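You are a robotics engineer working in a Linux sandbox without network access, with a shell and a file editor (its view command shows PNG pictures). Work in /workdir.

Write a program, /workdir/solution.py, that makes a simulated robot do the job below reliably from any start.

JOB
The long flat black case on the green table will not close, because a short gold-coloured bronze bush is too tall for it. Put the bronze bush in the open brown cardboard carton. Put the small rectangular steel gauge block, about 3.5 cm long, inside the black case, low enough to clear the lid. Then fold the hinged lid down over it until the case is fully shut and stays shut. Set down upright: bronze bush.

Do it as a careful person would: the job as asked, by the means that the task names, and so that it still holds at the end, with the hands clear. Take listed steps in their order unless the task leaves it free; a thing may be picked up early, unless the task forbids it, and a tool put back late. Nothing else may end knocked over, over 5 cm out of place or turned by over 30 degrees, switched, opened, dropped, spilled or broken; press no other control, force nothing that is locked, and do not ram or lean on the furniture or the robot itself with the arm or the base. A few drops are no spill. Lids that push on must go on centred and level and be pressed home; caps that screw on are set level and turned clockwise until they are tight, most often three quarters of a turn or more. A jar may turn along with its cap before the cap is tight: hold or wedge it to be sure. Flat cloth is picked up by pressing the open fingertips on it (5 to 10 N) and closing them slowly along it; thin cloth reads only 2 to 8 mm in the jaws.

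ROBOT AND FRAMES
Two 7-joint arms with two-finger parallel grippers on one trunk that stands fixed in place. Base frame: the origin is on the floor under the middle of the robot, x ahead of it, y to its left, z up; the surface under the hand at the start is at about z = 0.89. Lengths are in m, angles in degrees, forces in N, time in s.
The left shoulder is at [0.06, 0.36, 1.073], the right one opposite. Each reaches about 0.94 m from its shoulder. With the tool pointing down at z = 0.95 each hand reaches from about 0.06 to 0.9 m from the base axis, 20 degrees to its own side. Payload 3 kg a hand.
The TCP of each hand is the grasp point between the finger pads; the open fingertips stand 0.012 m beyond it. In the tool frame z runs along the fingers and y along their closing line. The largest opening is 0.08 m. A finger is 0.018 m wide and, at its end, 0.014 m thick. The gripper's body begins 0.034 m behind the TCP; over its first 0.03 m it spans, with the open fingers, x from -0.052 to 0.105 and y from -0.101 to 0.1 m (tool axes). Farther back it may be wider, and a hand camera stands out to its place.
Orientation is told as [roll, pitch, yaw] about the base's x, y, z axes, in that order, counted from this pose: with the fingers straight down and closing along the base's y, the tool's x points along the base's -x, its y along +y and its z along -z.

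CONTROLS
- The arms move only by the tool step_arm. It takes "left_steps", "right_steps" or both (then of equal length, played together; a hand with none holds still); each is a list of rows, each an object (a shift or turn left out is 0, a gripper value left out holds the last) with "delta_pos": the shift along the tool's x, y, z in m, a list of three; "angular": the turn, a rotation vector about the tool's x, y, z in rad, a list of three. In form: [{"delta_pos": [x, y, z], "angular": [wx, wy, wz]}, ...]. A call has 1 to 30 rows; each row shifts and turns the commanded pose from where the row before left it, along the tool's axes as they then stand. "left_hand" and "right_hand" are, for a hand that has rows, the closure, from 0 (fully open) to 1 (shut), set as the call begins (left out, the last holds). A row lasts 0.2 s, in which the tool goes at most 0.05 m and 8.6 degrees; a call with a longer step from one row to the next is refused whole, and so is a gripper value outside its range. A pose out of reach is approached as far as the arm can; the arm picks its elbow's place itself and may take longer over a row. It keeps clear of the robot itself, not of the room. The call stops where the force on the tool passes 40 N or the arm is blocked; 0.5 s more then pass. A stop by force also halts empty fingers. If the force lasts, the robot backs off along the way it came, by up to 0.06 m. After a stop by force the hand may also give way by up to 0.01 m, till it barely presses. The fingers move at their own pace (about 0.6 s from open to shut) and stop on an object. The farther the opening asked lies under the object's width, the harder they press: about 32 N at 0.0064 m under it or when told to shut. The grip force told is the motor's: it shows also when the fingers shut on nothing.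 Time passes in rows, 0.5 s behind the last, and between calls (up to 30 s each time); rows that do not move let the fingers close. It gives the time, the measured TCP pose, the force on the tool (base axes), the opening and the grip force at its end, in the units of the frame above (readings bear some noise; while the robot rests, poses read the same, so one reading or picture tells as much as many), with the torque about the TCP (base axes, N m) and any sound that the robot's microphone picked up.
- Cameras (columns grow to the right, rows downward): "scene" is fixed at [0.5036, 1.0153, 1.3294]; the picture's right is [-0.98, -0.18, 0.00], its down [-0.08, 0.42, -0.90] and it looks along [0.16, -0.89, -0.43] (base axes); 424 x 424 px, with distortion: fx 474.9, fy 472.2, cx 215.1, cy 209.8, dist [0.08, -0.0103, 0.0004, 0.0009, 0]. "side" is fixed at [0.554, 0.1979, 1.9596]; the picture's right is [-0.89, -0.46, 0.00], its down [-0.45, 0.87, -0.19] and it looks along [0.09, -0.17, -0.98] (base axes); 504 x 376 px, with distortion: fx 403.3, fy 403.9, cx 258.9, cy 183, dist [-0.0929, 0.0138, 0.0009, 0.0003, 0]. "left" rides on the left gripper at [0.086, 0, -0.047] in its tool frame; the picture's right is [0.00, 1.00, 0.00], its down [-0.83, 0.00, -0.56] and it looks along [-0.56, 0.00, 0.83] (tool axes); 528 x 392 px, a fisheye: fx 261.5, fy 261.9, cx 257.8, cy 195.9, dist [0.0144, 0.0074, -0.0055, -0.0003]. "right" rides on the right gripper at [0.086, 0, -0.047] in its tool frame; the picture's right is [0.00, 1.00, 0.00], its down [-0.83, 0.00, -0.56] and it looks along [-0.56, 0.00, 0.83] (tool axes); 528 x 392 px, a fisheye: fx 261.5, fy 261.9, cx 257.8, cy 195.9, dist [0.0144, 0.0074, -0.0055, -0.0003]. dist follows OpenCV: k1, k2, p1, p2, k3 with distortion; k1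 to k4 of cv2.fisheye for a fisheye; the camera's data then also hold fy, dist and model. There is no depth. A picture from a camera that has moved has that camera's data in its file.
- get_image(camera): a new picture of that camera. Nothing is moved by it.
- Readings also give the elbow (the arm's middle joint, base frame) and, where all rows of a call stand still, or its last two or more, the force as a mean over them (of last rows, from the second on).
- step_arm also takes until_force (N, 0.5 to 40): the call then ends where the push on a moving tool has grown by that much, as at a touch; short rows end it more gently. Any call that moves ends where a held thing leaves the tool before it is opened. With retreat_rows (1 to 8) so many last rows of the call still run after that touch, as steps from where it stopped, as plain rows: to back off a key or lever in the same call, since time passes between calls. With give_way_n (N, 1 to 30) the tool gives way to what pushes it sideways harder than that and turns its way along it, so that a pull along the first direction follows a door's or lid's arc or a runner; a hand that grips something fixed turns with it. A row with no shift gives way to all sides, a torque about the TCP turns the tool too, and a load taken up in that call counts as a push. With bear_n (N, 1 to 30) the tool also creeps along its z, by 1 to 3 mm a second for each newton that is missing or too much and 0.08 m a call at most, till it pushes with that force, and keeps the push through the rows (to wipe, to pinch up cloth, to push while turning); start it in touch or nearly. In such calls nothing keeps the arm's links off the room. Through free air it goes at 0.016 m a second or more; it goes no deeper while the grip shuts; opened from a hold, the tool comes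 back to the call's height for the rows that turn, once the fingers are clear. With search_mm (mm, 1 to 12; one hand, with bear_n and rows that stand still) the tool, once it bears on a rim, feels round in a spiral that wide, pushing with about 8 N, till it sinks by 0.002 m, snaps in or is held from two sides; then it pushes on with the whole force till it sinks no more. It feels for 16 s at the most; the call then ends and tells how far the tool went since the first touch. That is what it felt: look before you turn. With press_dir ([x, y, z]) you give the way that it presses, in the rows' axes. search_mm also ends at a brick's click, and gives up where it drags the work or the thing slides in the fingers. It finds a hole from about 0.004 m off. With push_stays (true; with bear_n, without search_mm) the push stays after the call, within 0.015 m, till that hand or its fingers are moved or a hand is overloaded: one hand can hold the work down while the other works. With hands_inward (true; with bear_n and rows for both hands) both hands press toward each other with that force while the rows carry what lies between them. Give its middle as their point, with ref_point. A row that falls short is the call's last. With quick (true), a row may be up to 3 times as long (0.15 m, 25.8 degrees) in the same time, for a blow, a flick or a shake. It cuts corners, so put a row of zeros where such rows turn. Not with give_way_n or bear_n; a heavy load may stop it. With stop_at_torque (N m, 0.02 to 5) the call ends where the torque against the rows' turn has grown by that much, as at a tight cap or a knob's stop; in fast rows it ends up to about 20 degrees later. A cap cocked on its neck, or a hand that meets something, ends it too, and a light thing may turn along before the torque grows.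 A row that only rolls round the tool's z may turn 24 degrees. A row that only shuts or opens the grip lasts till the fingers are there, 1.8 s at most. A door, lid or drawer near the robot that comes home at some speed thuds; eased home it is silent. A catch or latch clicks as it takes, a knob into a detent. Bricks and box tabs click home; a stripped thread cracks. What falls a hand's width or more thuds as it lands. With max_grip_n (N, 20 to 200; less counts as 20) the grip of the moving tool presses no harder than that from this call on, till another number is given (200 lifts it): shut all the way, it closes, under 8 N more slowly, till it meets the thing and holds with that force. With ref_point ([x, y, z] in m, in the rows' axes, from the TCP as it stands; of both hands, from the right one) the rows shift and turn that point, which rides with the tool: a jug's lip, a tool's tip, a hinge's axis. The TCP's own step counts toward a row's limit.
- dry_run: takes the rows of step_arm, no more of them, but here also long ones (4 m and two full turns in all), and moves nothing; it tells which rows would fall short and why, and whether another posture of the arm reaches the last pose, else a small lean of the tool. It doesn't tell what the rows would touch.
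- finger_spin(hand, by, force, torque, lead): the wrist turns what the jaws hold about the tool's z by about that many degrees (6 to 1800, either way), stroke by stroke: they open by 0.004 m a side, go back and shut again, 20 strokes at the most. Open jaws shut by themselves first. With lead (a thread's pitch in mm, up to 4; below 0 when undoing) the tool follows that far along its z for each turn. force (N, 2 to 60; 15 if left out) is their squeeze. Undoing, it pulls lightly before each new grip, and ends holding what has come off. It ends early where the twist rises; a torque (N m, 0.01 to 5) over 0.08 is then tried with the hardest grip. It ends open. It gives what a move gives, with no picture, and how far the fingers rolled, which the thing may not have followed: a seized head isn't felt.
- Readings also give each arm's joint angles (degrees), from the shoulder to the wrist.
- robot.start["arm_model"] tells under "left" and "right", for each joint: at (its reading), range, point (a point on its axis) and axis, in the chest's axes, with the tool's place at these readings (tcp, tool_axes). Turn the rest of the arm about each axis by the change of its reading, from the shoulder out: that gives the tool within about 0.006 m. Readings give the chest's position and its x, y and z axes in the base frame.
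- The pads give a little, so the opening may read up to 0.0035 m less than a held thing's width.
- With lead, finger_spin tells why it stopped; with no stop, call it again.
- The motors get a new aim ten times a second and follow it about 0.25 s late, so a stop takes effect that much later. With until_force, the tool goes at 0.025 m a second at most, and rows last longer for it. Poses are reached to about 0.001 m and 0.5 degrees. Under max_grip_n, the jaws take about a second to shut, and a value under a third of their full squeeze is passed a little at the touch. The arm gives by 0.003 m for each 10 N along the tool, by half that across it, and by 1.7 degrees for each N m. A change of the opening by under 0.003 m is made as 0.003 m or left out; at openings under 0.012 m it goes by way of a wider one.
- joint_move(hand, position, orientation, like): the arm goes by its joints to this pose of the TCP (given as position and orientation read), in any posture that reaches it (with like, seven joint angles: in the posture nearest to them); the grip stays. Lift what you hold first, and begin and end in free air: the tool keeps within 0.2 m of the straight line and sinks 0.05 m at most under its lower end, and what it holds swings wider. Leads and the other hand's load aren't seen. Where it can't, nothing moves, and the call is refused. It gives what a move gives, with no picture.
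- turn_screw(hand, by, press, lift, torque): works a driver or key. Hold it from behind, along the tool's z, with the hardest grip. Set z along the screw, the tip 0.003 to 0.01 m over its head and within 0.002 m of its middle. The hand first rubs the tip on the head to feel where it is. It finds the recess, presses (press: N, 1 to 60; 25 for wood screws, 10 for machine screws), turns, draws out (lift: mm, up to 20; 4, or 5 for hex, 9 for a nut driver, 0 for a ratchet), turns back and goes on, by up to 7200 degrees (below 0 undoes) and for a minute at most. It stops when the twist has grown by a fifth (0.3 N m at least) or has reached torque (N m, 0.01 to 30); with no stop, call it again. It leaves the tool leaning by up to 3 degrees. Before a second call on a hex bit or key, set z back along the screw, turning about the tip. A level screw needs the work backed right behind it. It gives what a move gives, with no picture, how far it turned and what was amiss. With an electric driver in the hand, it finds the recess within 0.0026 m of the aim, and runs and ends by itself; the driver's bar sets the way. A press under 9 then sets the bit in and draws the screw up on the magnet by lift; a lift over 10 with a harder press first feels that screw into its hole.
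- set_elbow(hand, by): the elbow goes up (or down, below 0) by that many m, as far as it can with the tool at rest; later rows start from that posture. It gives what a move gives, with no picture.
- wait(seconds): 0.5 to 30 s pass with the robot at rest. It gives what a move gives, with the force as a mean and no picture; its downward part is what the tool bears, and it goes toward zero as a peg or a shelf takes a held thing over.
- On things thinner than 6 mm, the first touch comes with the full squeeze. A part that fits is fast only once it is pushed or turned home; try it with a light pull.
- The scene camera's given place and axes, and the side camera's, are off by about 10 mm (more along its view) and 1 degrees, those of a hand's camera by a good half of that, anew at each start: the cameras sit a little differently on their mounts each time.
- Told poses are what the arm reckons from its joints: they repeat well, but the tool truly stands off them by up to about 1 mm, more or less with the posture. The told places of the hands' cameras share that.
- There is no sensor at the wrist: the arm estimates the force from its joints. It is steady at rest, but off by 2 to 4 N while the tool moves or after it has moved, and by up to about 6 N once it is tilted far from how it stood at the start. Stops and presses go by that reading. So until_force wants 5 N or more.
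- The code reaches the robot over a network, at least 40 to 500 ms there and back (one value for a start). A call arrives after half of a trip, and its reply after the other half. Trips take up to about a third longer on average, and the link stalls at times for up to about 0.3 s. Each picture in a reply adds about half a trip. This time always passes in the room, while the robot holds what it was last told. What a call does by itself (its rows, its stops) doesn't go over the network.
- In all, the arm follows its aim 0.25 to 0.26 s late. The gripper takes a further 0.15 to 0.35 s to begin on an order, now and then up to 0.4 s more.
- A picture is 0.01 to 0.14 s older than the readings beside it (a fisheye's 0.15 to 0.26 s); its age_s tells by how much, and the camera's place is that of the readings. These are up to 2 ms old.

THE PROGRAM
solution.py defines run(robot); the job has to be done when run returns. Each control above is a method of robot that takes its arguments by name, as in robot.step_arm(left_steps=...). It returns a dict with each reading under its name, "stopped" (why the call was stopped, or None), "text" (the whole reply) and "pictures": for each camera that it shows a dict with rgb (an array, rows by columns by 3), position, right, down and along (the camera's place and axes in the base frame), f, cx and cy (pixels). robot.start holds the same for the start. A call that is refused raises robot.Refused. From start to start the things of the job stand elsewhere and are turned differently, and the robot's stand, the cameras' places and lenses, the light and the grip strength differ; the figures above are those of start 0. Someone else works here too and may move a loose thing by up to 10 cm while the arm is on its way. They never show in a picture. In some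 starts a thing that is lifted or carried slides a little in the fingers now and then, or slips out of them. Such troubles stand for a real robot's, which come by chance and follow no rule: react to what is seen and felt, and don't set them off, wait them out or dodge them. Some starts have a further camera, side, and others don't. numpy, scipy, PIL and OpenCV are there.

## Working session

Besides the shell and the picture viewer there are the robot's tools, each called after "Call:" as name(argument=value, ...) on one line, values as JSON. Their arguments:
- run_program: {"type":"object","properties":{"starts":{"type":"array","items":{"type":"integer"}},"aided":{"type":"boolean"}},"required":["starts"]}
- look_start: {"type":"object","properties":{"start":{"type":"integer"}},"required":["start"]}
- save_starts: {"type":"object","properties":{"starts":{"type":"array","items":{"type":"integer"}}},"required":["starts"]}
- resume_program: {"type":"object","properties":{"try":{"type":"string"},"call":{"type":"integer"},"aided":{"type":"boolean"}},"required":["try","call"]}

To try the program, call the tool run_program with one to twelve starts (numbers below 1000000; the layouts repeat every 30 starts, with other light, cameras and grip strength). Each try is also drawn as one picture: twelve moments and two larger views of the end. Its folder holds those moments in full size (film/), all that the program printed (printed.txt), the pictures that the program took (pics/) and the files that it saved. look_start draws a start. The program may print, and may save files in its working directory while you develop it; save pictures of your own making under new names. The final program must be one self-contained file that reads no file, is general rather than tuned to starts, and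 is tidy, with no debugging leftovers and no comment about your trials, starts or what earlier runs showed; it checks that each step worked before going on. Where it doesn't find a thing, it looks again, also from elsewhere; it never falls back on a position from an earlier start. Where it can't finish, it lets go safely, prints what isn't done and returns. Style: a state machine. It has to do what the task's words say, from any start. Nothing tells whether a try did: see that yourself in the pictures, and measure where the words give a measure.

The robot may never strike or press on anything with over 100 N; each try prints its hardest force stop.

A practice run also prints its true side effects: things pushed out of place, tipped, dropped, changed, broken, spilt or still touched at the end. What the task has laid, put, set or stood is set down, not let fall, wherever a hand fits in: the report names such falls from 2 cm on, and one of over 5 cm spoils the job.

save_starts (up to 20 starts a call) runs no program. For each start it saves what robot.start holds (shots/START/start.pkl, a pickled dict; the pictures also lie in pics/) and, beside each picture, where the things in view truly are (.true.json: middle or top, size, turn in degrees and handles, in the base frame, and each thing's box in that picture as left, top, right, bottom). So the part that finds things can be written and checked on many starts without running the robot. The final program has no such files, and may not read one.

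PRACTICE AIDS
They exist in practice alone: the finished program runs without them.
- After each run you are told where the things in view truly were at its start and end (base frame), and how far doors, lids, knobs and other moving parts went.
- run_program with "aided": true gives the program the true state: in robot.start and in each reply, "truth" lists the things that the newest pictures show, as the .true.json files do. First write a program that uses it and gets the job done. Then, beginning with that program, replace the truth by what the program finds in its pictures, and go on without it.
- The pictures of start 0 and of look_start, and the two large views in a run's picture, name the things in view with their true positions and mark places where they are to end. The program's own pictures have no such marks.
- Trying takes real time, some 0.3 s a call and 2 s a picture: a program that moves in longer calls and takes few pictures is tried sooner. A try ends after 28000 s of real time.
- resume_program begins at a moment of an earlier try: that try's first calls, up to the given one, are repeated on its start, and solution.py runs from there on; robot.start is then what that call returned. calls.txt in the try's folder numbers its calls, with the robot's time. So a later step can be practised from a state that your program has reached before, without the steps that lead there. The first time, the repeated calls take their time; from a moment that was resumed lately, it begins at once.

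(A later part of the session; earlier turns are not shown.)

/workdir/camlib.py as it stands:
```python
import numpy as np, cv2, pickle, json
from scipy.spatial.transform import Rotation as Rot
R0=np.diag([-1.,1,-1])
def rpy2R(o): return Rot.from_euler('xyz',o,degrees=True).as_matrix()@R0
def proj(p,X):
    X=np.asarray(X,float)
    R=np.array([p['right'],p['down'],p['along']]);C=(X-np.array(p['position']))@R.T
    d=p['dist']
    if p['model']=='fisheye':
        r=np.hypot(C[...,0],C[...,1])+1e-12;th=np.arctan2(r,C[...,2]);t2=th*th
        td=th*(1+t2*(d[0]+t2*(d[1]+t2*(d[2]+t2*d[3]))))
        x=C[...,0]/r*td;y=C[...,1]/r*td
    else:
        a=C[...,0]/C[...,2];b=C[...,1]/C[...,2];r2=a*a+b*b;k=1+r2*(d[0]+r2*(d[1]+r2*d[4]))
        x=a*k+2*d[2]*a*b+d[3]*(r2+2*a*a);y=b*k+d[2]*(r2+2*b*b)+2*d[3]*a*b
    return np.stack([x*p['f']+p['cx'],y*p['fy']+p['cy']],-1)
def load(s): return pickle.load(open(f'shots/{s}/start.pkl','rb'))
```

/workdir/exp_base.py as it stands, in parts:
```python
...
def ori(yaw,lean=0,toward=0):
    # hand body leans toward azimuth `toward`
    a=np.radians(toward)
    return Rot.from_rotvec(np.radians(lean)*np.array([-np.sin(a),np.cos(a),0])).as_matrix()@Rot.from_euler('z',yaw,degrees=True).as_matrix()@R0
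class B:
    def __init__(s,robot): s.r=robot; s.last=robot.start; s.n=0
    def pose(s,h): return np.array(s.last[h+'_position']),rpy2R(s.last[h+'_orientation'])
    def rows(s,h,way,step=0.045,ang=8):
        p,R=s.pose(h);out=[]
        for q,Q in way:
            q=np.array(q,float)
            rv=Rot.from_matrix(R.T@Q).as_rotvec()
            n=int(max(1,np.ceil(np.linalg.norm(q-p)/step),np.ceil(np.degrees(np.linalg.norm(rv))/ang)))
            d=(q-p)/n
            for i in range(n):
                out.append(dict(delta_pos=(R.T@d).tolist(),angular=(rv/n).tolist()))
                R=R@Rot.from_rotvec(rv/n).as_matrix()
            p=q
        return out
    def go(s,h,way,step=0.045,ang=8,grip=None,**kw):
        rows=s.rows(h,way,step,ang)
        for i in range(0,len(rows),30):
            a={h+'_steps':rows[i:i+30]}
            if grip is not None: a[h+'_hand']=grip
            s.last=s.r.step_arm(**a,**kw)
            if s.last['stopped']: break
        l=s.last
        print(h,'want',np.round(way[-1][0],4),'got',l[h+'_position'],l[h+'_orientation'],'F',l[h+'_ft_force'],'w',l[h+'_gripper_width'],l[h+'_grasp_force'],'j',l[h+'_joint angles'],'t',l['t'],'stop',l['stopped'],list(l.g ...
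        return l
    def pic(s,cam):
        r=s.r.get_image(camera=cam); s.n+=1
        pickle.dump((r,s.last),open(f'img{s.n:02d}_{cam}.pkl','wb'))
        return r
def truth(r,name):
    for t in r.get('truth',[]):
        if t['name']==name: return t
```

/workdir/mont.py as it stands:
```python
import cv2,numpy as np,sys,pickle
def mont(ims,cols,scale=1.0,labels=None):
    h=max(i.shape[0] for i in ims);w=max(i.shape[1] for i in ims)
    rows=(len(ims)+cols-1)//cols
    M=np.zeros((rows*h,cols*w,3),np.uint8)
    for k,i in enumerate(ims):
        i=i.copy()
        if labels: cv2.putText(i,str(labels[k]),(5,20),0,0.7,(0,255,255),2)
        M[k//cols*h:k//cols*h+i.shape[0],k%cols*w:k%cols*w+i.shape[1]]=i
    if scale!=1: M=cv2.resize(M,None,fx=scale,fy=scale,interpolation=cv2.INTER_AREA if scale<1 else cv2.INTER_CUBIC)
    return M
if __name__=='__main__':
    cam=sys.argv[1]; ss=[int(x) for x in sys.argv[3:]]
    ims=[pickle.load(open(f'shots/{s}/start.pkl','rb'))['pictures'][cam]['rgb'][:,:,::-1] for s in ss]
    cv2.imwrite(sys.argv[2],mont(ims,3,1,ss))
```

```bash
cd /workdir; ls runs/003_start0 runs/003_start0/*/ | head -80 | tr '\n' ' '; grep -v '^left_\|^right_\|^chest' runs/003_start0/printed.txt | cut -c1-260 | head -70
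```

```text
runs/003_start0: calls.txt film film.png img01_left.pkl img02_left.pkl img03_left.pkl img04_left.pkl img05_left.pkl img06_left.pkl img07_left.pkl img08_left.pkl img09_left.pkl img10_left.pkl img11_side.pkl img12_side.pkl img13_side.pkl img14_side.pkl img15_side.pkl img16_side.pkl img17_side.pkl img18_side.pkl img19_side.pkl img20_side.pkl img21_left.pkl pics printed.txt solution.py  runs/003_start0/film/: 00_0s.png 01_6s.png 02_13s.png 03_13s.png 04_18s.png 05_24s.png 06_30s.png 07_37s.png 08_42s.png 09_42s.png 10_48s.png 11_53s.png  runs/003_start0/pics/: 000_left.json 000_left.png 000_right.json 000_right.png 000_scene.json 000_scene.png 000_side.json 000_side.png 004_left.json 004_left.png 006_left.json 006_left.png 010_left.json 010_left.png 012_left.json 012_left.png 015_left.json 015_left.png 017_left.json 017_left.png 019_left.json 019_left.png 022_left.json 022_left.png 028_left.json 028_left.png 031_left.json 031_left.png 035_side.json 035_side.png 037_side.json 037_side.png 039_side.json 039_side.png 042_side.json 042_side.png right want [ 0.55 -0.15  1.2 ] got [0.55, -0.1496, 1.1999] [-0.1, 0.0, 0.0] F [-1.2, -0.1, -0.1] w 0.0799 0.1 j [10.5, -5.4, 12.2, 105.7, 1.1, 79.6, 22.4] t 1.2 stop None []
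left want [0.55 0.12 1.25] got [0.5507, 0.1198, 1.2507] [-0.1, -50.2, -89.8] F [0.5, -2.0, 1.5] w 0.0799 0.2 j [17.1, -11.4, -4.7, 115.2, 51.2, 71.4, -92.8] t 5.7 stop None []
dict_keys(['stopped', 'text', 'taken', 'truth', 'pictures'])
taken
right want [ 0.55 -0.15  1.2 ] got [0.5496, -0.1501, 1.1996] [0.2, 0.0, 90.0] F [-0.1, 0.4, -1.4] w 0.0799 0.0 j [13.8, -5.4, 8.9, 105.8, 0.9, 79.7, -67.5] t 8.8 stop None []
right want [ 0.45 -0.45  1.2 ] got [0.4511, -0.4489, 1.2004] [-0.1, 0.0, 0.0] F [0.3, -1.8, -1.5] w 0.0799 0.2 j [-9.5, -28.7, -2.6, 128.3, -1.3, 80.4, -11.5] t 12.7 stop None []
t: 12.7
right joints allow a turn about the tool's z of: [190.0, -260.0]
left want [ 0.659 -0.065  1.15 ] got [0.6585, -0.0648, 1.1502] [0.2, 0.3, -87.1] F [-1.7, 0.9, 2.1] w 0.0799 0.1 j [33.8, 39.7, 3.3, 48.7, -2.5, 91.7, -50.9] t 14.7 stop None []
left want [ 0.659 -0.065  1.   ] got [0.659, -0.0662, 1.0] [-0.2, -10.0, -86.8] F [0.4, -0.4, 0.8] w 0.0799 0.1 j [28.4, 34.2, 6.9, 81.9, 5.0, 58.3, -55.3] t 16.2 stop None []
left want [ 0.659 -0.065  0.912] got [0.659, -0.0653, 0.9111] [0.1, -10.4, -87.0] F [-0.3, -1.9, 2.4] w 0.052 0.0 j [29.6, 39.6, 5.4, 86.3, 6.4, 48.0, -57.4] t 17.9 stop None []
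left want [ 0.659 -0.065  0.912] got [0.6591, -0.0645, 0.9124] [0.0, -9.8, -87.0] F [-3.3, -0.2, 1.2] w 0.0236 32.2 j [29.8, 39.6, 5.2, 86.0, 6.0, 48.7, -57.1] t 19.4 stop None []
left want [ 0.659 -0.065  1.   ] got [0.6586, -0.0653, 1.0006] [0.0, -9.8, -86.9] F [-1.4, -0.2, -1.0] w 0.0238 31.7 j [29.4, 33.8, 5.7, 82.3, 5.4, 58.3, -55.6] t 20.5 stop None []
{'name': 'bronze bush', 'centre': [0.659, -0.066, 0.994], 'size': [0.023, 0.023, 0.025], 'yaw': 90.0, 'tilt': 0, 'foot_top_z': [0.982, 1.007]}
left want [0.722 0.45  1.   ] got [0.7241, 0.4503, 0.9979] [0.1, -10.1, -87.1] F [-1.7, -1.5, 1.3] w 0.0238 31.9 j [-5.6, 25.9, -5.4, 93.6, 14.0, 62.6, -104.2] t 23.6 stop None []
{'name': 'bronze bush', 'centre': [0.724, 0.449, 0.992], 'size': [0.023, 0.023, 0.025], 'yaw': 90.0, 'tilt': 0, 'foot_top_z': [0.979, 1.004]}
left want [0.722 0.45  0.92 ] got [0.7215, 0.45, 0.9204] [0.1, -10.0, -87.0] F [-0.5, -0.1, 1.9] w 0.0238 32.3 j [-6.1, 30.9, -4.3, 97.7, 15.2, 53.6, -106.1] t 24.7 stop None []
left want [0.722 0.45  0.905] got [0.7217, 0.4499, 0.9175] [-0.6, -9.7, -86.8] F [0.4, -1.2, 1.3] w 0.0238 31.8 j [-6.0, 31.3, -4.4, 97.2, 14.6, 54.2, -105.5] t 26.4 stop stopped in row 5 (left hand): the force on the tool changed by as much as was asked; the 
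left want [0.7217 0.4499 0.9175] got [0.7219, 0.4497, 0.9179] [-0.3, -10.0, -86.9] F [0.9, -1.6, 5.2] w 0.0477 0.0 j [-6.2, 31.2, -4.2, 97.4, 15.1, 53.9, -105.9] t 28.2 stop None []
left want [0.7217 0.4499 1.0675] got [0.7214, 0.4501, 1.0664] [-0.6, -9.6, -86.7] F [-0.3, -0.4, 0.5] w 0.0477 0.0 j [-6.5, 22.5, -4.5, 88.4, 11.8, 71.4, -101.5] t 29.6 stop None []
{'name': 'bronze bush', 'centre': [0.722, 0.449, 0.905], 'size': [0.023, 0.023, 0.025], 'yaw': 90.0, 'tilt': 0, 'foot_top_z': [0.893, 0.918]}
left want [ 0.6648 -0.1748  1.06  ] got [0.6648, -0.1368, 1.0613] [0.0, -1.0, -87.1] F [-1.4, 0.0, 0.9] w 0.0 25.3 j [37.3, 57.9, 6.1, 30.2, -4.4, 91.4, -46.7] t 33.3 stop None []
{'stopped': None, 'text': 'left hand would fall short: row 1, 2 (row 1: the arm is stretched; short by 0.06 m and 1.0 degrees; no clear posture reaches the last pose from here)', 'left hand would fall short': 'row 1, 2 (row 1: the arm is stretched; short by 0.
left want [ 0.6648 -0.1748  1.    ] got [0.6643, -0.1421, 1.0517] [0.5, -0.5, -87.1] F [-1.4, 0.3, 1.9] w 0.0 25.2 j [38.5, 62.2, 4.9, 23.7, -4.3, 93.4, -46.6] t 34.3 stop None []
left want [ 0.6642 -0.1649  1.    ] got [0.663, -0.1542, 1.0202] [0.3, -0.4, -87.1] F [-1.4, 1.3, 2.7] w 0.0 24.9 j [39.2, 64.8, 4.9, 23.5, -4.4, 91.2, -45.9] t 36.5 stop None []
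-0.1 {'name': 'gauge case lid', 'centre': [0.664, -0.134, 0.955], 'handles': [[0.812, -0.128, 0.955]], 'moves': 'turns', 'axis': [1.0, 0.05, 0.0], 'pivot': [0.662, -0.115, 0.908], 'now': 105.0, 'shut_open': [0.0, 105.0]} {'name': 'black gauge case', 'centre': 
left want [ 0.6637 -0.1549  1.    ] got [0.6626, -0.1561, 1.0156] [0.7, -0.8, -87.2] F [4.0, -4.4, 20.8] w 0.0 24.6 j [40.5, 58.5, 0.2, 35.9, 0.0, 84.6, -46.7] t 38.2 stop None []
-0.09 {'name': 'gauge case lid', 'centre': [0.664, -0.134, 0.955], 'handles': [[0.812, -0.129, 0.954]], 'moves': 'turns', 'axis': [1.0, 0.05, 0.0], 'pivot': [0.662, -0.115, 0.908], 'now': 105.0, 'shut_open': [0.0, 105.0]} {'name': 'black gauge case', 'centre':
left want [ 0.6632 -0.1449  1.    ] got [0.6627, -0.152, 1.0164] [0.9, -0.6, -87.3] F [-1.9, -0.9, 1.0] w 0.0067 0.0 j [40.3, 56.3, 0.2, 39.6, -0.3, 83.0, -46.8] t 39.9 stop stopped in row 4 (left hand): the force on the tool passed its limit at 45 N (the read
-0.08 {'name': 'gauge case lid', 'centre': [0.663, -0.13, 0.955], 'handles': [[0.811, -0.125, 0.955]], 'moves': 'turns', 'axis': [1.0, 0.05, 0.0], 'pivot': [0.661, -0.112, 0.908], 'now': 104.5, 'shut_open': [0.0, 105.0]} {'name': 'black gauge case', 'centre': 
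left want [ 0.6627 -0.1349  1.    ] got [0.6616, -0.1376, 1.0194] [0.7, -0.5, -87.0] F [-1.0, -7.4, 29.9] w 0.0002 0.8 j [39.4, 51.3, 0.3, 48.1, -0.3, 79.8, -47.3] t 41.6 stop None []
-0.07 {'name': 'gauge case lid', 'centre': [0.663, -0.123, 0.958], 'handles': [[0.81, -0.118, 0.957]], 'moves': 'turns', 'axis': [1.0, 0.05, 0.0], 'pivot': [0.661, -0.112, 0.908], 'now': 95.8, 'shut_open': [0.0, 105.0]} {'name': 'black gauge case', 'centre': [
stops so far: 1, the hardest at 45 N
left want [ 0.6621 -0.1249  1.    ] got [0.6625, -0.1329, 1.0204] [0.9, -0.5, -87.0] F [-0.5, -0.5, 4.4] w 0.0 0.0 j [39.1, 49.8, 0.4, 50.6, -0.6, 78.6, -47.5] t 43.0 stop stopped in row 4 (left hand): the force on the tool passed its limit at 46 N (the readin
-0.06 {'name': 'gauge case lid', 'centre': [0.663, -0.12, 0.958], 'handles': [[0.81, -0.115, 0.958]], 'moves': 'turns', 'axis': [1.0, 0.05, 0.0], 'pivot': [0.661, -0.112, 0.908], 'now': 92.4, 'shut_open': [0.0, 105.0]} {'name': 'black gauge case', 'centre': [0
left want [ 0.6616 -0.1149  1.    ] got [0.6621, -0.1173, 1.0211] [0.6, -0.8, -87.0] F [-1.4, -2.4, 32.4] w 0.0 0.0 j [38.0, 46.1, 0.6, 57.0, -0.2, 76.0, -48.6] t 44.9 stop None []
-0.05 {'name': 'gauge case lid', 'centre': [0.662, -0.112, 0.959], 'handles': [[0.81, -0.107, 0.959]], 'moves': 'turns', 'axis': [1.0, 0.05, 0.0], 'pivot': [0.661, -0.112, 0.908], 'now': 83.4, 'shut_open': [0.0, 105.0]} {'name': 'black gauge case', 'centre': [
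stops so far: 2, the hardest at 46 N
left want [ 0.6611 -0.1049  1.    ] got [0.6633, -0.1135, 1.0212] [0.8, -0.7, -87.0] F [-0.6, -1.2, 5.9] w 0.0 0.0 j [37.7, 45.4, 0.7, 58.2, -0.5, 75.4, -48.6] t 46.1 stop stopped in row 3 (left hand): the force on the tool passed its limit at 50 N (the readin
-0.04 {'name': 'gauge case lid', 'centre': [0.662, -0.11, 0.959], 'handles': [[0.81, -0.104, 0.959]], 'moves': 'turns', 'axis': [1.0, 0.05, 0.0], 'pivot': [0.661, -0.112, 0.908], 'now': 80.2, 'shut_open': [0.0, 105.0]} {'name': 'black gauge case', 'centre': [0
left want [ 0.6606 -0.095   1.    ] got [0.6625, -0.092, 1.0172] [0.7, -0.2, -86.8] F [-0.6, 8.8, 32.9] w 0.0 0.0 j [36.6, 41.8, 0.6, 64.8, -0.7, 72.8, -49.6] t 48.0 stop None []
-0.03 {'name': 'gauge case lid', 'centre': [0.662, -0.099, 0.957], 'handles': [[0.809, -0.094, 0.958]], 'moves': 'turns', 'axis': [1.0, 0.05, 0.0], 'pivot': [0.661, -0.112, 0.908], 'now': 67.8, 'shut_open': [0.0, 105.0]} {'name': 'black gauge case', 'centre': 
stops so far: 3, the hardest at 50 N
left want [ 0.66  -0.085  1.   ] got [0.6573, -0.0883, 0.9823] [-0.7, 0.1, -87.3] F [0.4, 0.3, 3.4] w 0.0 0.0 j [36.2, 42.1, 0.9, 69.1, -0.3, 69.3, -50.3] t 49.5 stop None []
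-0.02 {'name': 'gauge case lid', 'centre': [0.66, -0.115, 0.918], 'handles': [[0.806, -0.139, 0.92]], 'moves': 'turns', 'axis': [0.99, -0.16, 0.0], 'pivot': [0.651, -0.164, 0.908], 'now': 4.4, 'shut_open': [0.0, 105.0]} {'name': 'black gauge case', 'centre': [
stops so far: 3, the hardest at 50 N
left want [ 0.6595 -0.075   1.    ] got [0.6604, -0.0755, 0.9991] [-0.2, 0.1, -86.8] F [0.2, 0.2, 0.2] w 0.0 0.0 j [35.5, 39.8, 0.7, 70.6, -0.5, 69.8, -50.6] t 51.3 stop None []
-0.01 {'name': 'gauge case lid', 'centre': [0.66, -0.115, 0.918], 'handles': [[0.806, -0.139, 0.92]], 'moves': 'turns', 'axis': [0.99, -0.16, 0.0], 'pivot': [0.651, -0.164, 0.908], 'now': 4.4, 'shut_open': [0.0, 105.0]} {'name': 'black gauge case', 'centre': [
stops so far: 3, the hardest at 50 N
left want [ 0.659 -0.065  1.15 ] got [0.6577, -0.0642, 1.1503] [0.0, -0.1, -86.8] F [-1.3, 0.6, 0.5] w 0.0 0.1 j [34.6, 38.8, 1.5, 50.1, -0.9, 91.0, -51.1] t 52.8 stop None []
```

View /workdir/runs/003_start0/film.png

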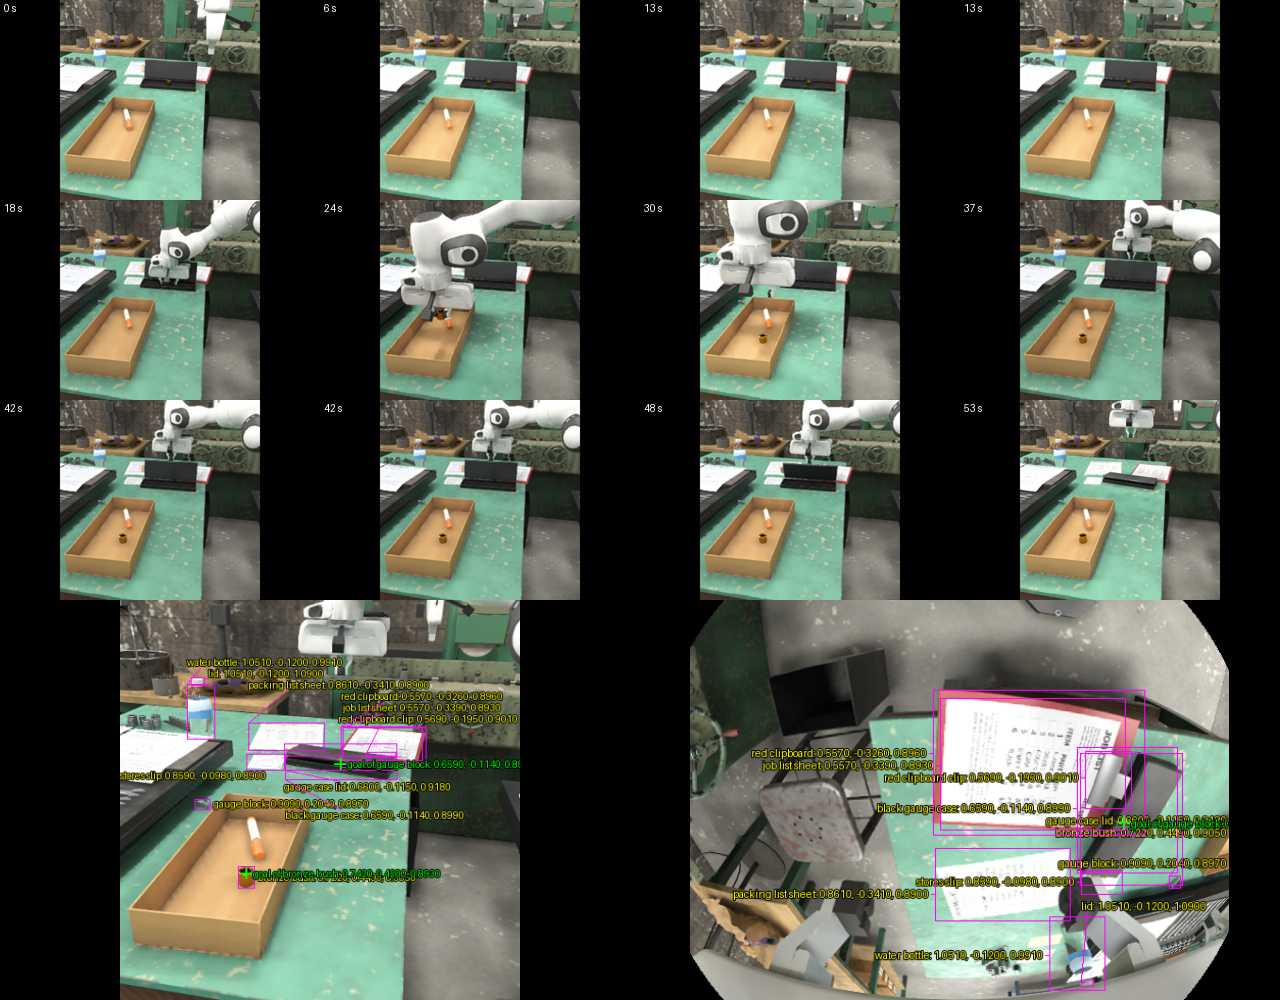

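```bash
cd /workdir; python3 - <<'E'
from camlib import *
from mont import mont
import itertools
ims=[]
def box(im,p,P,R,lo,hi,col,S):
    C=np.array(list(itertools.product(*zip(lo,hi))))
    for i in range(8):
        for j in range(i):
            if (C[i]!=C[j]).sum()==1:
                X=np.linspace(C[i],C[j],8)@R.T+P
                cv2.polylines(im,[np.round((proj(p,X)+.5)*S-.5).astype(np.int32)],False,col,1)
for k in (1,2):
    r,l=pickle.load(open(f'runs/003_start0/img{k:02d}_left.pkl','rb'));p=r['pictures']['left']
    S=3;im=cv2.resize(p['rgb'][:,:,::-1],None,fx=S,fy=S,interpolation=cv2.INTER_CUBIC)
    im=np.rot90(im,0).copy()
    P=np.array(l['right_position']);R=rpy2R(l['right_orientation'])
    box(im,p,P,R,(-.009,.04,-.012),(.009,.054,.012),(0,0,255),S)
    box(im,p,P,R,(-.009,-.054,-.012),(.009,-.04,.012),(0,0,255),S)
    box(im,p,P,R,(-.052,-.017,-.087),(-.03,.017,-.047),(0,255,0),S)
    box(im,p,P,R,(-.02,-.1,-.11),(.02,.1,-.036),(255,0,0),S)
    for c in [(0.104,-0.049),(0.119,-0.0716),(0.086,-0.047)]:
        u=proj(p,P+R@[c[0],0,c[1]]);cv2.circle(im,tuple(((u+.5)*S).astype(int)),3,(0,255,255),-1)
    ims.append(im[600:1176,400:1200])
cv2.imwrite('pics/a.png',mont(ims,2))
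ims=[pickle.load(open(f'runs/003_start0/img{k:02d}_left.pkl','rb'))[0]['pictures']['left']['rgb'][:,:,::-1] for k in (1,3,4,5,6,7,8,9,10)]
cv2.imwrite('pics/b.png',mont(ims,3))
E
```

```text
(no output)
```

View /workdir/pics/a.png

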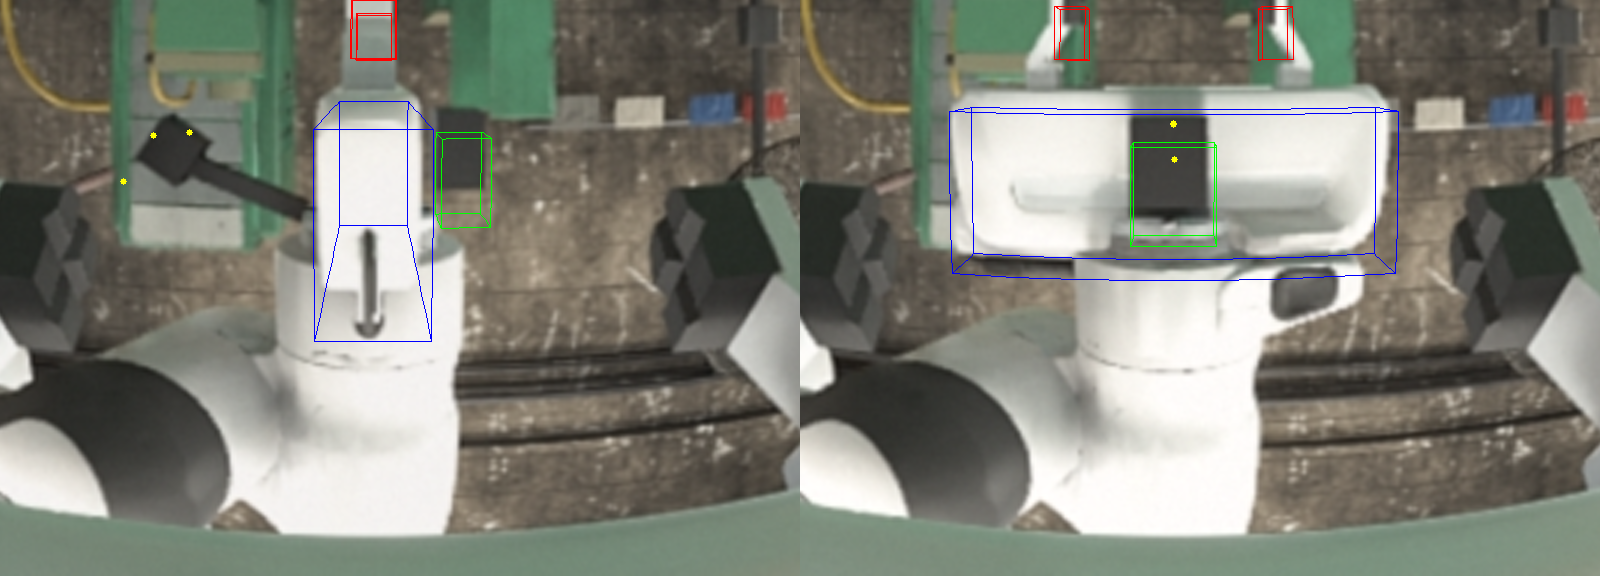

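View /workdir/pics/b.png

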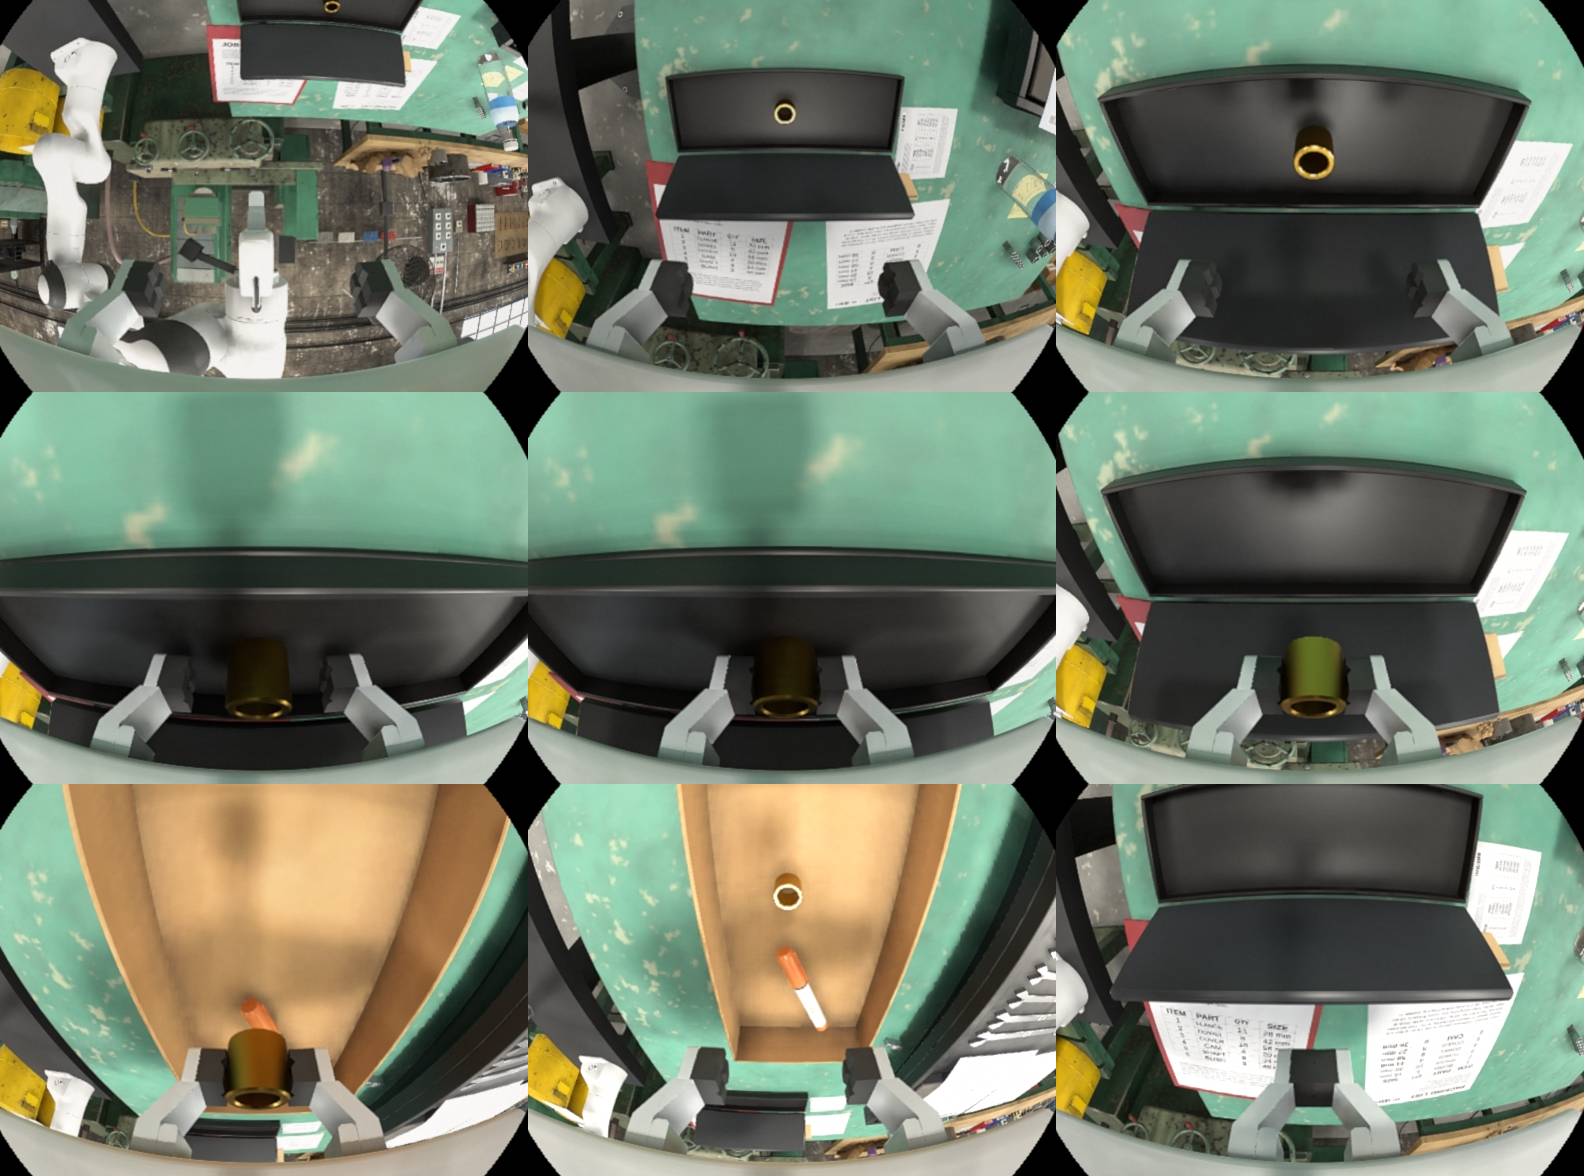

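```bash
cd /workdir; python3 - <<'E'
s=open('exp_base.py').read()
s=s.replace("def __init__(s,robot): s.r=robot; s.last=robot.start; s.n=0","def __init__(s,robot):\n        s.r=robot; s.last=robot.start; s.n=0; s.cmd={h:s.pose(h) for h in ('left','right')}")
s=s.replace("p,R=s.pose(h);out=[]","p,R=s.cmd[h];out=[]")
s=s.replace("        l=s.last\n","        l=s.last\n        s.cmd[h]=(np.array(way[-1][0],float),way[-1][1])\n        if l['stopped'] or (np.linalg.norm(s.pose(h)[0]-s.cmd[h][0])>0.005 and np.linalg.norm(l[h+'_ft_force'])<7): s.cmd[h]=s.pose(h)\n        ex={k:v for k,v in l.items() if not k.startswith(('left_','right_','chest')) and k not in('t','text','stopped','pictures','truth') and 'joints allow' not in k and 'stops so' not in k}\n")
s=s.replace("l[h+'_position'],l[h+'_orientation'],'F'","l[h+'_position'],'F'").replace("'j',l[h+'_joint angles'],'t',l['t'],'stop',l['stopped'],list(l.get('pictures',{})))","'t',l['t'],'stop',(l['stopped'] or '')[:60],ex)")
s+='''
def frame(st):
    T=truth(st,'black gauge case');c=np.array(T['centre']);a=np.radians(T['yaw']-90)
    U=np.array([np.cos(a),np.sin(a),0]);V=np.array([-np.sin(a),np.cos(a),0]);Z=np.array([0,0,1.])
    return (lambda u,v,z: np.array([c[0],c[1],0])+u*U+v*V+z*Z),T['yaw']
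def lidstate(b):
    r=b.r.get_image(camera='side');a=truth(r,'gauge case lid');c=truth(r,'black gauge case')
    print('      LID',a and a['now'],c and (c['centre'],c['yaw'],c['tilt']))
'''
open('exp_base.py','w').write(s)
E
cat exp_base.py > solution.py; cat >> solution.py <<'E'
def run(robot):
    b=B(robot);P,vy=frame(robot.start);yaw=vy-180
    b.go('right',[([0.45,-0.45,1.2],ori(0))])
    b.go('left',[(P(0,0,1.1),ori(yaw)),(P(0,0.0,1.0),ori(yaw,10,vy)),(P(0,0.0,0.912),ori(yaw,10,vy))],grip=0.35)
    b.go('left',[b.cmd['left']]*4,grip=1)
    k=np.array(truth(robot.start,'open parts carton')['centre'])
    b.go('left',[(P(0,0.0,1.0),ori(yaw,10,vy)),([k[0]-.02,k[1]+.03,1.0],ori(yaw,10,vy)),([k[0]-.02,k[1]+.03,0.922],ori(yaw,10,vy))])
    b.go('left',[([k[0]-.02,k[1]+.03,0.905],ori(yaw,10,vy))],step=0.002,until_force=6);
    p,R=b.pose('left')
    b.go('left',[(p,R)]*4,grip=0.4)
    b.go('left',[(p+[0,0,.2],R),([0.45,0.45,1.2],ori(0))])
    R=ori(vy)
    def tip(th,rc=0.085,t=0.012):
        a=np.radians(th)
        return P(0,-0.05+rc*np.cos(a)-t*np.sin(a)-0.009,0.908+rc*np.sin(a)+t*np.cos(a)+0.012)
    b.go('right',[(P(0,-0.115,1.08),R)],grip=1); b.pic('right')
    b.go('right',[(P(0,-0.115,1.0),R)]); b.pic('right')
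    for th in (100,90,75,60,45,30,15,8):
        b.go('right',[(tip(th),R)],step=0.004); lidstate(b)
        if th in (75,45,15):
            b.go('right',[(tip(th+8),R)],step=0.004); robot.wait(seconds=2); lidstate(b); b.pic('right')
    for t in (0.016,0.014,0.012,0.010,0.008,0.006):
        b.go('right',[(tip(0,t=t),R)],step=0.002); lidstate(b)
    b.go('right',[(P(0,0.0,1.1),R)]); robot.wait(seconds=3); lidstate(b); b.pic('right')
E
```

```text
(no output)
```

Call:
run_program(starts=[0], aided=true)

```text
start 0: the program ran to its end; ended at 64 s after 55 calls; force stops 0; side effects: none; picture: runs/004_start0/film.png
truly, at the start (base frame, m): bronze bush middle [0.659, -0.065, 0.906], turned 90.0 degrees; parts carton top [0.742, 0.42, 0.893], turned 93.0 degrees; gauge block middle [0.909, 0.204, 0.897], turned -111.0 degrees; gauge case top [0.659, -0.065, 0.894], turned 93.0 degrees; gauge case lid middle [0.664, -0.134, 0.955], turned to 105.0 degrees (shut 0.0, open 105.0); red clipboard clip middle [0.573, -0.182, 0.901], turned to -0.0 degrees (shut 0.0, open 28.0); red clipboard middle [0.559, -0.312, 0.896], turned 84.0 degrees; job list sheet middle [0.559, -0.325, 0.893], its own corners [[0.441, -0.449, 0.893], [0.65, -0.47, 0.893], [0.677, -0.201, 0.893], [0.468, -0.181, 0.893]], 100% lying open; black gauge case middle [0.659, -0.065, 0.899], turned 93.0 degrees; marker pen middle [0.751, 0.321, 0.902], turned 116.0 degrees; open parts carton middle [0.742, 0.42, 0.92], turned 93.0 degrees; packing list sheet middle [0.861, -0.341, 0.89], its own corners [[0.943, -0.185, 0.89], [0.73, -0.223, 0.891], [0.778, -0.497, 0.89], [0.991, -0.46, 0.89]], 100% lying open
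truly, at the end (base frame, m): bronze bush middle [0.722, 0.449, 0.905], turned 90.0 degrees; parts carton top [0.742, 0.42, 0.893], turned 93.0 degrees; gauge block middle [0.909, 0.204, 0.897], turned -111.0 degrees; gauge case top [0.659, -0.065, 0.894], turned 93.0 degrees; gauge case lid middle [0.661, -0.065, 0.914], turned to -0.0 degrees (shut 0.0, open 105.0); black gauge case middle [0.659, -0.065, 0.899], turned 93.0 degrees; red clipboard clip middle [0.573, -0.182, 0.901], turned to -0.0 degrees (shut 0.0, open 28.0); stores slip middle [0.859, -0.098, 0.89], its own corners [[0.912, -0.146, 0.89], [0.896, -0.037, 0.89], [0.807, -0.049, 0.89], [0.823, -0.158, 0.89]], 100% lying open; red clipboard middle [0.559, -0.312, 0.896], turned 84.0 degrees; job list sheet middle [0.559, -0.325, 0.893], its own corners [[0.441, -0.449, 0.893], [0.65, -0.47, 0.893], [0.677, -0.201, 0.893], [0.468, -0.181, 0.893]], 100% lying open; lid middle [1.051, -0.12, 1.09], turned 90.0 degrees; packing list sheet middle [0.861, -0.341, 0.89], its own corners [[0.943, -0.185, 0.89], [0.73, -0.223, 0.891], [0.778, -0.497, 0.89], [0.991, -0.46, 0.89]], 100% lying open; open parts carton middle [0.742, 0.42, 0.92], turned 93.0 degrees; water bottle middle [1.051, -0.12, 0.991], turned 90.0 degrees; marker pen middle [0.751, 0.321, 0.902], turned 116.0 degrees
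truly, parts that move: gauge case lid turns from 0 (shut) to 105 (open) degrees: 105 at the start, -0 to 105 on the way, -0 at the end; red clipboard clip turns from 0 (shut) to 28 (open) degrees: -0 at the start, -0 to -0 on the way, -0 at the end
8.0 stop  {}
      LID 75.6 ([0.659, -0.065, 0.899], 93.0, 0)
right want [ 0.6622 -0.1255  1.0058] got [0.6624, -0.1253, 1.0059] F [-1.1, 0.9, -1.8] w 0.0 21.9 t 29.4 stop  {}
      LID 75.6 ([0.659, -0.065, 0.899], 93.0, 0)
right want [ 0.6604 -0.0919  0.9996] got [0.6605, -0.0925, 0.9997] F [-2.1, -1.8, -1.5] w 0.0 22.4 t 34.6 stop  {}
      LID 60.5 ([0.659, -0.065, 0.899], 93.0, 0)
right want [ 0.6594 -0.0724  0.9886] got [0.6593, -0.0721, 0.9892] F [-0.8, -0.3, -0.7] w 0.0 22.5 t 36.5 stop  {}
      LID 4.4 ([0.659, -0.065, 0.899], 93.0, 0)
right want [ 0.6599 -0.0824  0.9951] got [0.6604, -0.0819, 0.9957] F [-0.8, -0.9, -0.5] w 0.0 22.7 t 37.9 stop  {}
      LID 4.4 ([0.659, -0.065, 0.899], 93.0, 0)
right want [ 0.6585 -0.0564  0.9729] got [0.6586, -0.0558, 0.9734] F [-1.2, 0.0, -0.1] w 0.0 22.8 t 43.1 stop  {}
      LID 4.4 ([0.659, -0.065, 0.899], 93.0, 0)
right want [ 0.658  -0.045   0.9536] got [0.6582, -0.0445, 0.9542] F [1.1, -0.2, 0.4] w 0.0 22.5 t 45.0 stop  {}
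      LID 4.4 ([0.659, -0.065, 0.899], 93.0, 0)
right want [ 0.6582 -0.0505  0.9643] got [0.6585, -0.0506, 0.9648] F [-1.3, 0.6, -2.6] w 0.0 22.9 t 46.3 stop  {}
      LID 4.4 ([0.659, -0.065, 0.899], 93.0, 0)
right want [ 0.6578 -0.0415  0.9437] got [0.658, -0.0409, 0.9448] F [0.7, 0.6, 1.1] w 0.0 22.5 t 50.9 stop  {}
      LID 4.4 ([0.659, -0.065, 0.899], 93.0, 0)
right want [ 0.6576 -0.039   0.936 ] got [0.658, -0.0392, 0.9383] F [1.0, -1.3, 2.7] w 0.0 23.0 t 52.6 stop  {}
      LID 3.8 ([0.659, -0.065, 0.899], 93.0, 0)
right want [ 0.6576 -0.039   0.934 ] got [0.6581, -0.0388, 0.9375] F [-1.4, -1.3, 5.7] w 0.0 22.4 t 53.8 stop  {}
      LID 3.1 ([0.659, -0.065, 0.899], 93.0, 0)
right want [ 0.6576 -0.039   0.932 ] got [0.6581, -0.0386, 0.9363] F [-1.6, -1.1, 6.4] w 0.0 22.3 t 54.9 stop  {}
      LID 2.3 ([0.659, -0.065, 0.899], 93.0, 0)
right want [ 0.6576 -0.039   0.93  ] got [0.658, -0.0382, 0.934] F [-1.4, -1.4, 6.6] w 0.0 22.1 t 56.0 stop  {}
      LID 0.9 ([0.659, -0.065, 0.899], 93.0, 0)
right want [ 0.6576 -0.039   0.928 ] got [0.6582, -0.0381, 0.933] F [-2.3, 0.3, 7.5] w 0.0 22.4 t 57.1 stop  {'heard': 'click'}
      LID 0.1 ([0.659, -0.065, 0.899], 93.0, 0)
right want [ 0.6576 -0.039   0.926 ] got [0.6582, -0.0381, 0.9329] F [-3.6, -0.6, 11.3] w 0.0 22.4 t 58.2 stop  {}
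      LID -0.0 ([0.659, -0.065, 0.899], 93.0, 0)
right want [ 0.659 -0.065  1.1  ] got [0.659, -0.065, 1.1014] F [1.4, 0.2, -1.2] w 0.0 22.8 t 59.8 stop  {}
      LID -0.0 ([0.659, -0.065, 0.899], 93.0, 0)
```

```bash
cd /workdir; sed -n 7,16p runs/004_start0/printed.txt | cut -c1-200; cat runs/004_start0/calls.txt | cut -c1-150 | sed -n 20,32p; python3 - <<'E'
from camlib import *
from mont import mont
import glob
ims=[pickle.load(open(f,'rb'))[0]['pictures']['right']['rgb'][:,:,::-1] for f in sorted(glob.glob('runs/004_start0/img*right.pkl'))]
cv2.imwrite('pics/b.png',mont(ims,3))
E
```

```text
left want [0.45 0.45 1.2 ] got [0.45, 0.4504, 1.199] F [-0.5, -0.5, 0.8] w 0.0477 0.0 t 18.2 stop  {}
right want [ 0.665  -0.1798  1.08  ] got [0.6651, -0.1797, 1.0809] F [-1.0, 0.1, -0.6] w 0.0 22.9 t 21.2 stop  {}
right want [ 0.665  -0.1798  1.    ] got [0.6648, -0.1798, 1.0007] F [-0.4, 0.1, 0.3] w 0.0 22.5 t 22.3 stop  {}
right want [ 0.6635 -0.1505  1.0016] got [0.6638, -0.1494, 1.0026] F [-0.8, -1.0, -0.6] w 0.0 22.4 t 24.6 stop  {}
      LID 98.6 ([0.659, -0.065, 0.899], 93.0, 0)
right want [ 0.6627 -0.1359  1.005 ] got [0.6629, -0.1357, 1.0054] F [0.2, -0.7, -0.6] w 0.0 22.6 t 26.1 stop  {}
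      LID 90.5 ([0.659, -0.065, 0.899], 93.0, 0)
right want [ 0.6615 -0.1135  1.0052] got [0.6619, -0.1134, 1.0056] F [-1.4, -1.5, -1.0] w 0.0 22.1 t 28.0 stop  {}
      LID 75.6 ([0.659, -0.065, 0.899], 93.0, 0)
right want [ 0.6622 -0.1255  1.0058] got [0.6624, -0.1253, 1.0059] F [-1.1, 0.9, -1.8] w 0.0 21.9 t 29.4 stop  {}
20 32.0 s get_image
21 32.2 s get_image
22 34.6 s step_arm
23 34.7 s get_image
24 36.5 s step_arm
25 36.6 s get_image
26 37.9 s step_arm
27 40.4 s wait
28 40.5 s get_image
29 40.6 s get_image
30 43.1 s step_arm
31 43.2 s get_image
32 45.0 s step_arm
```

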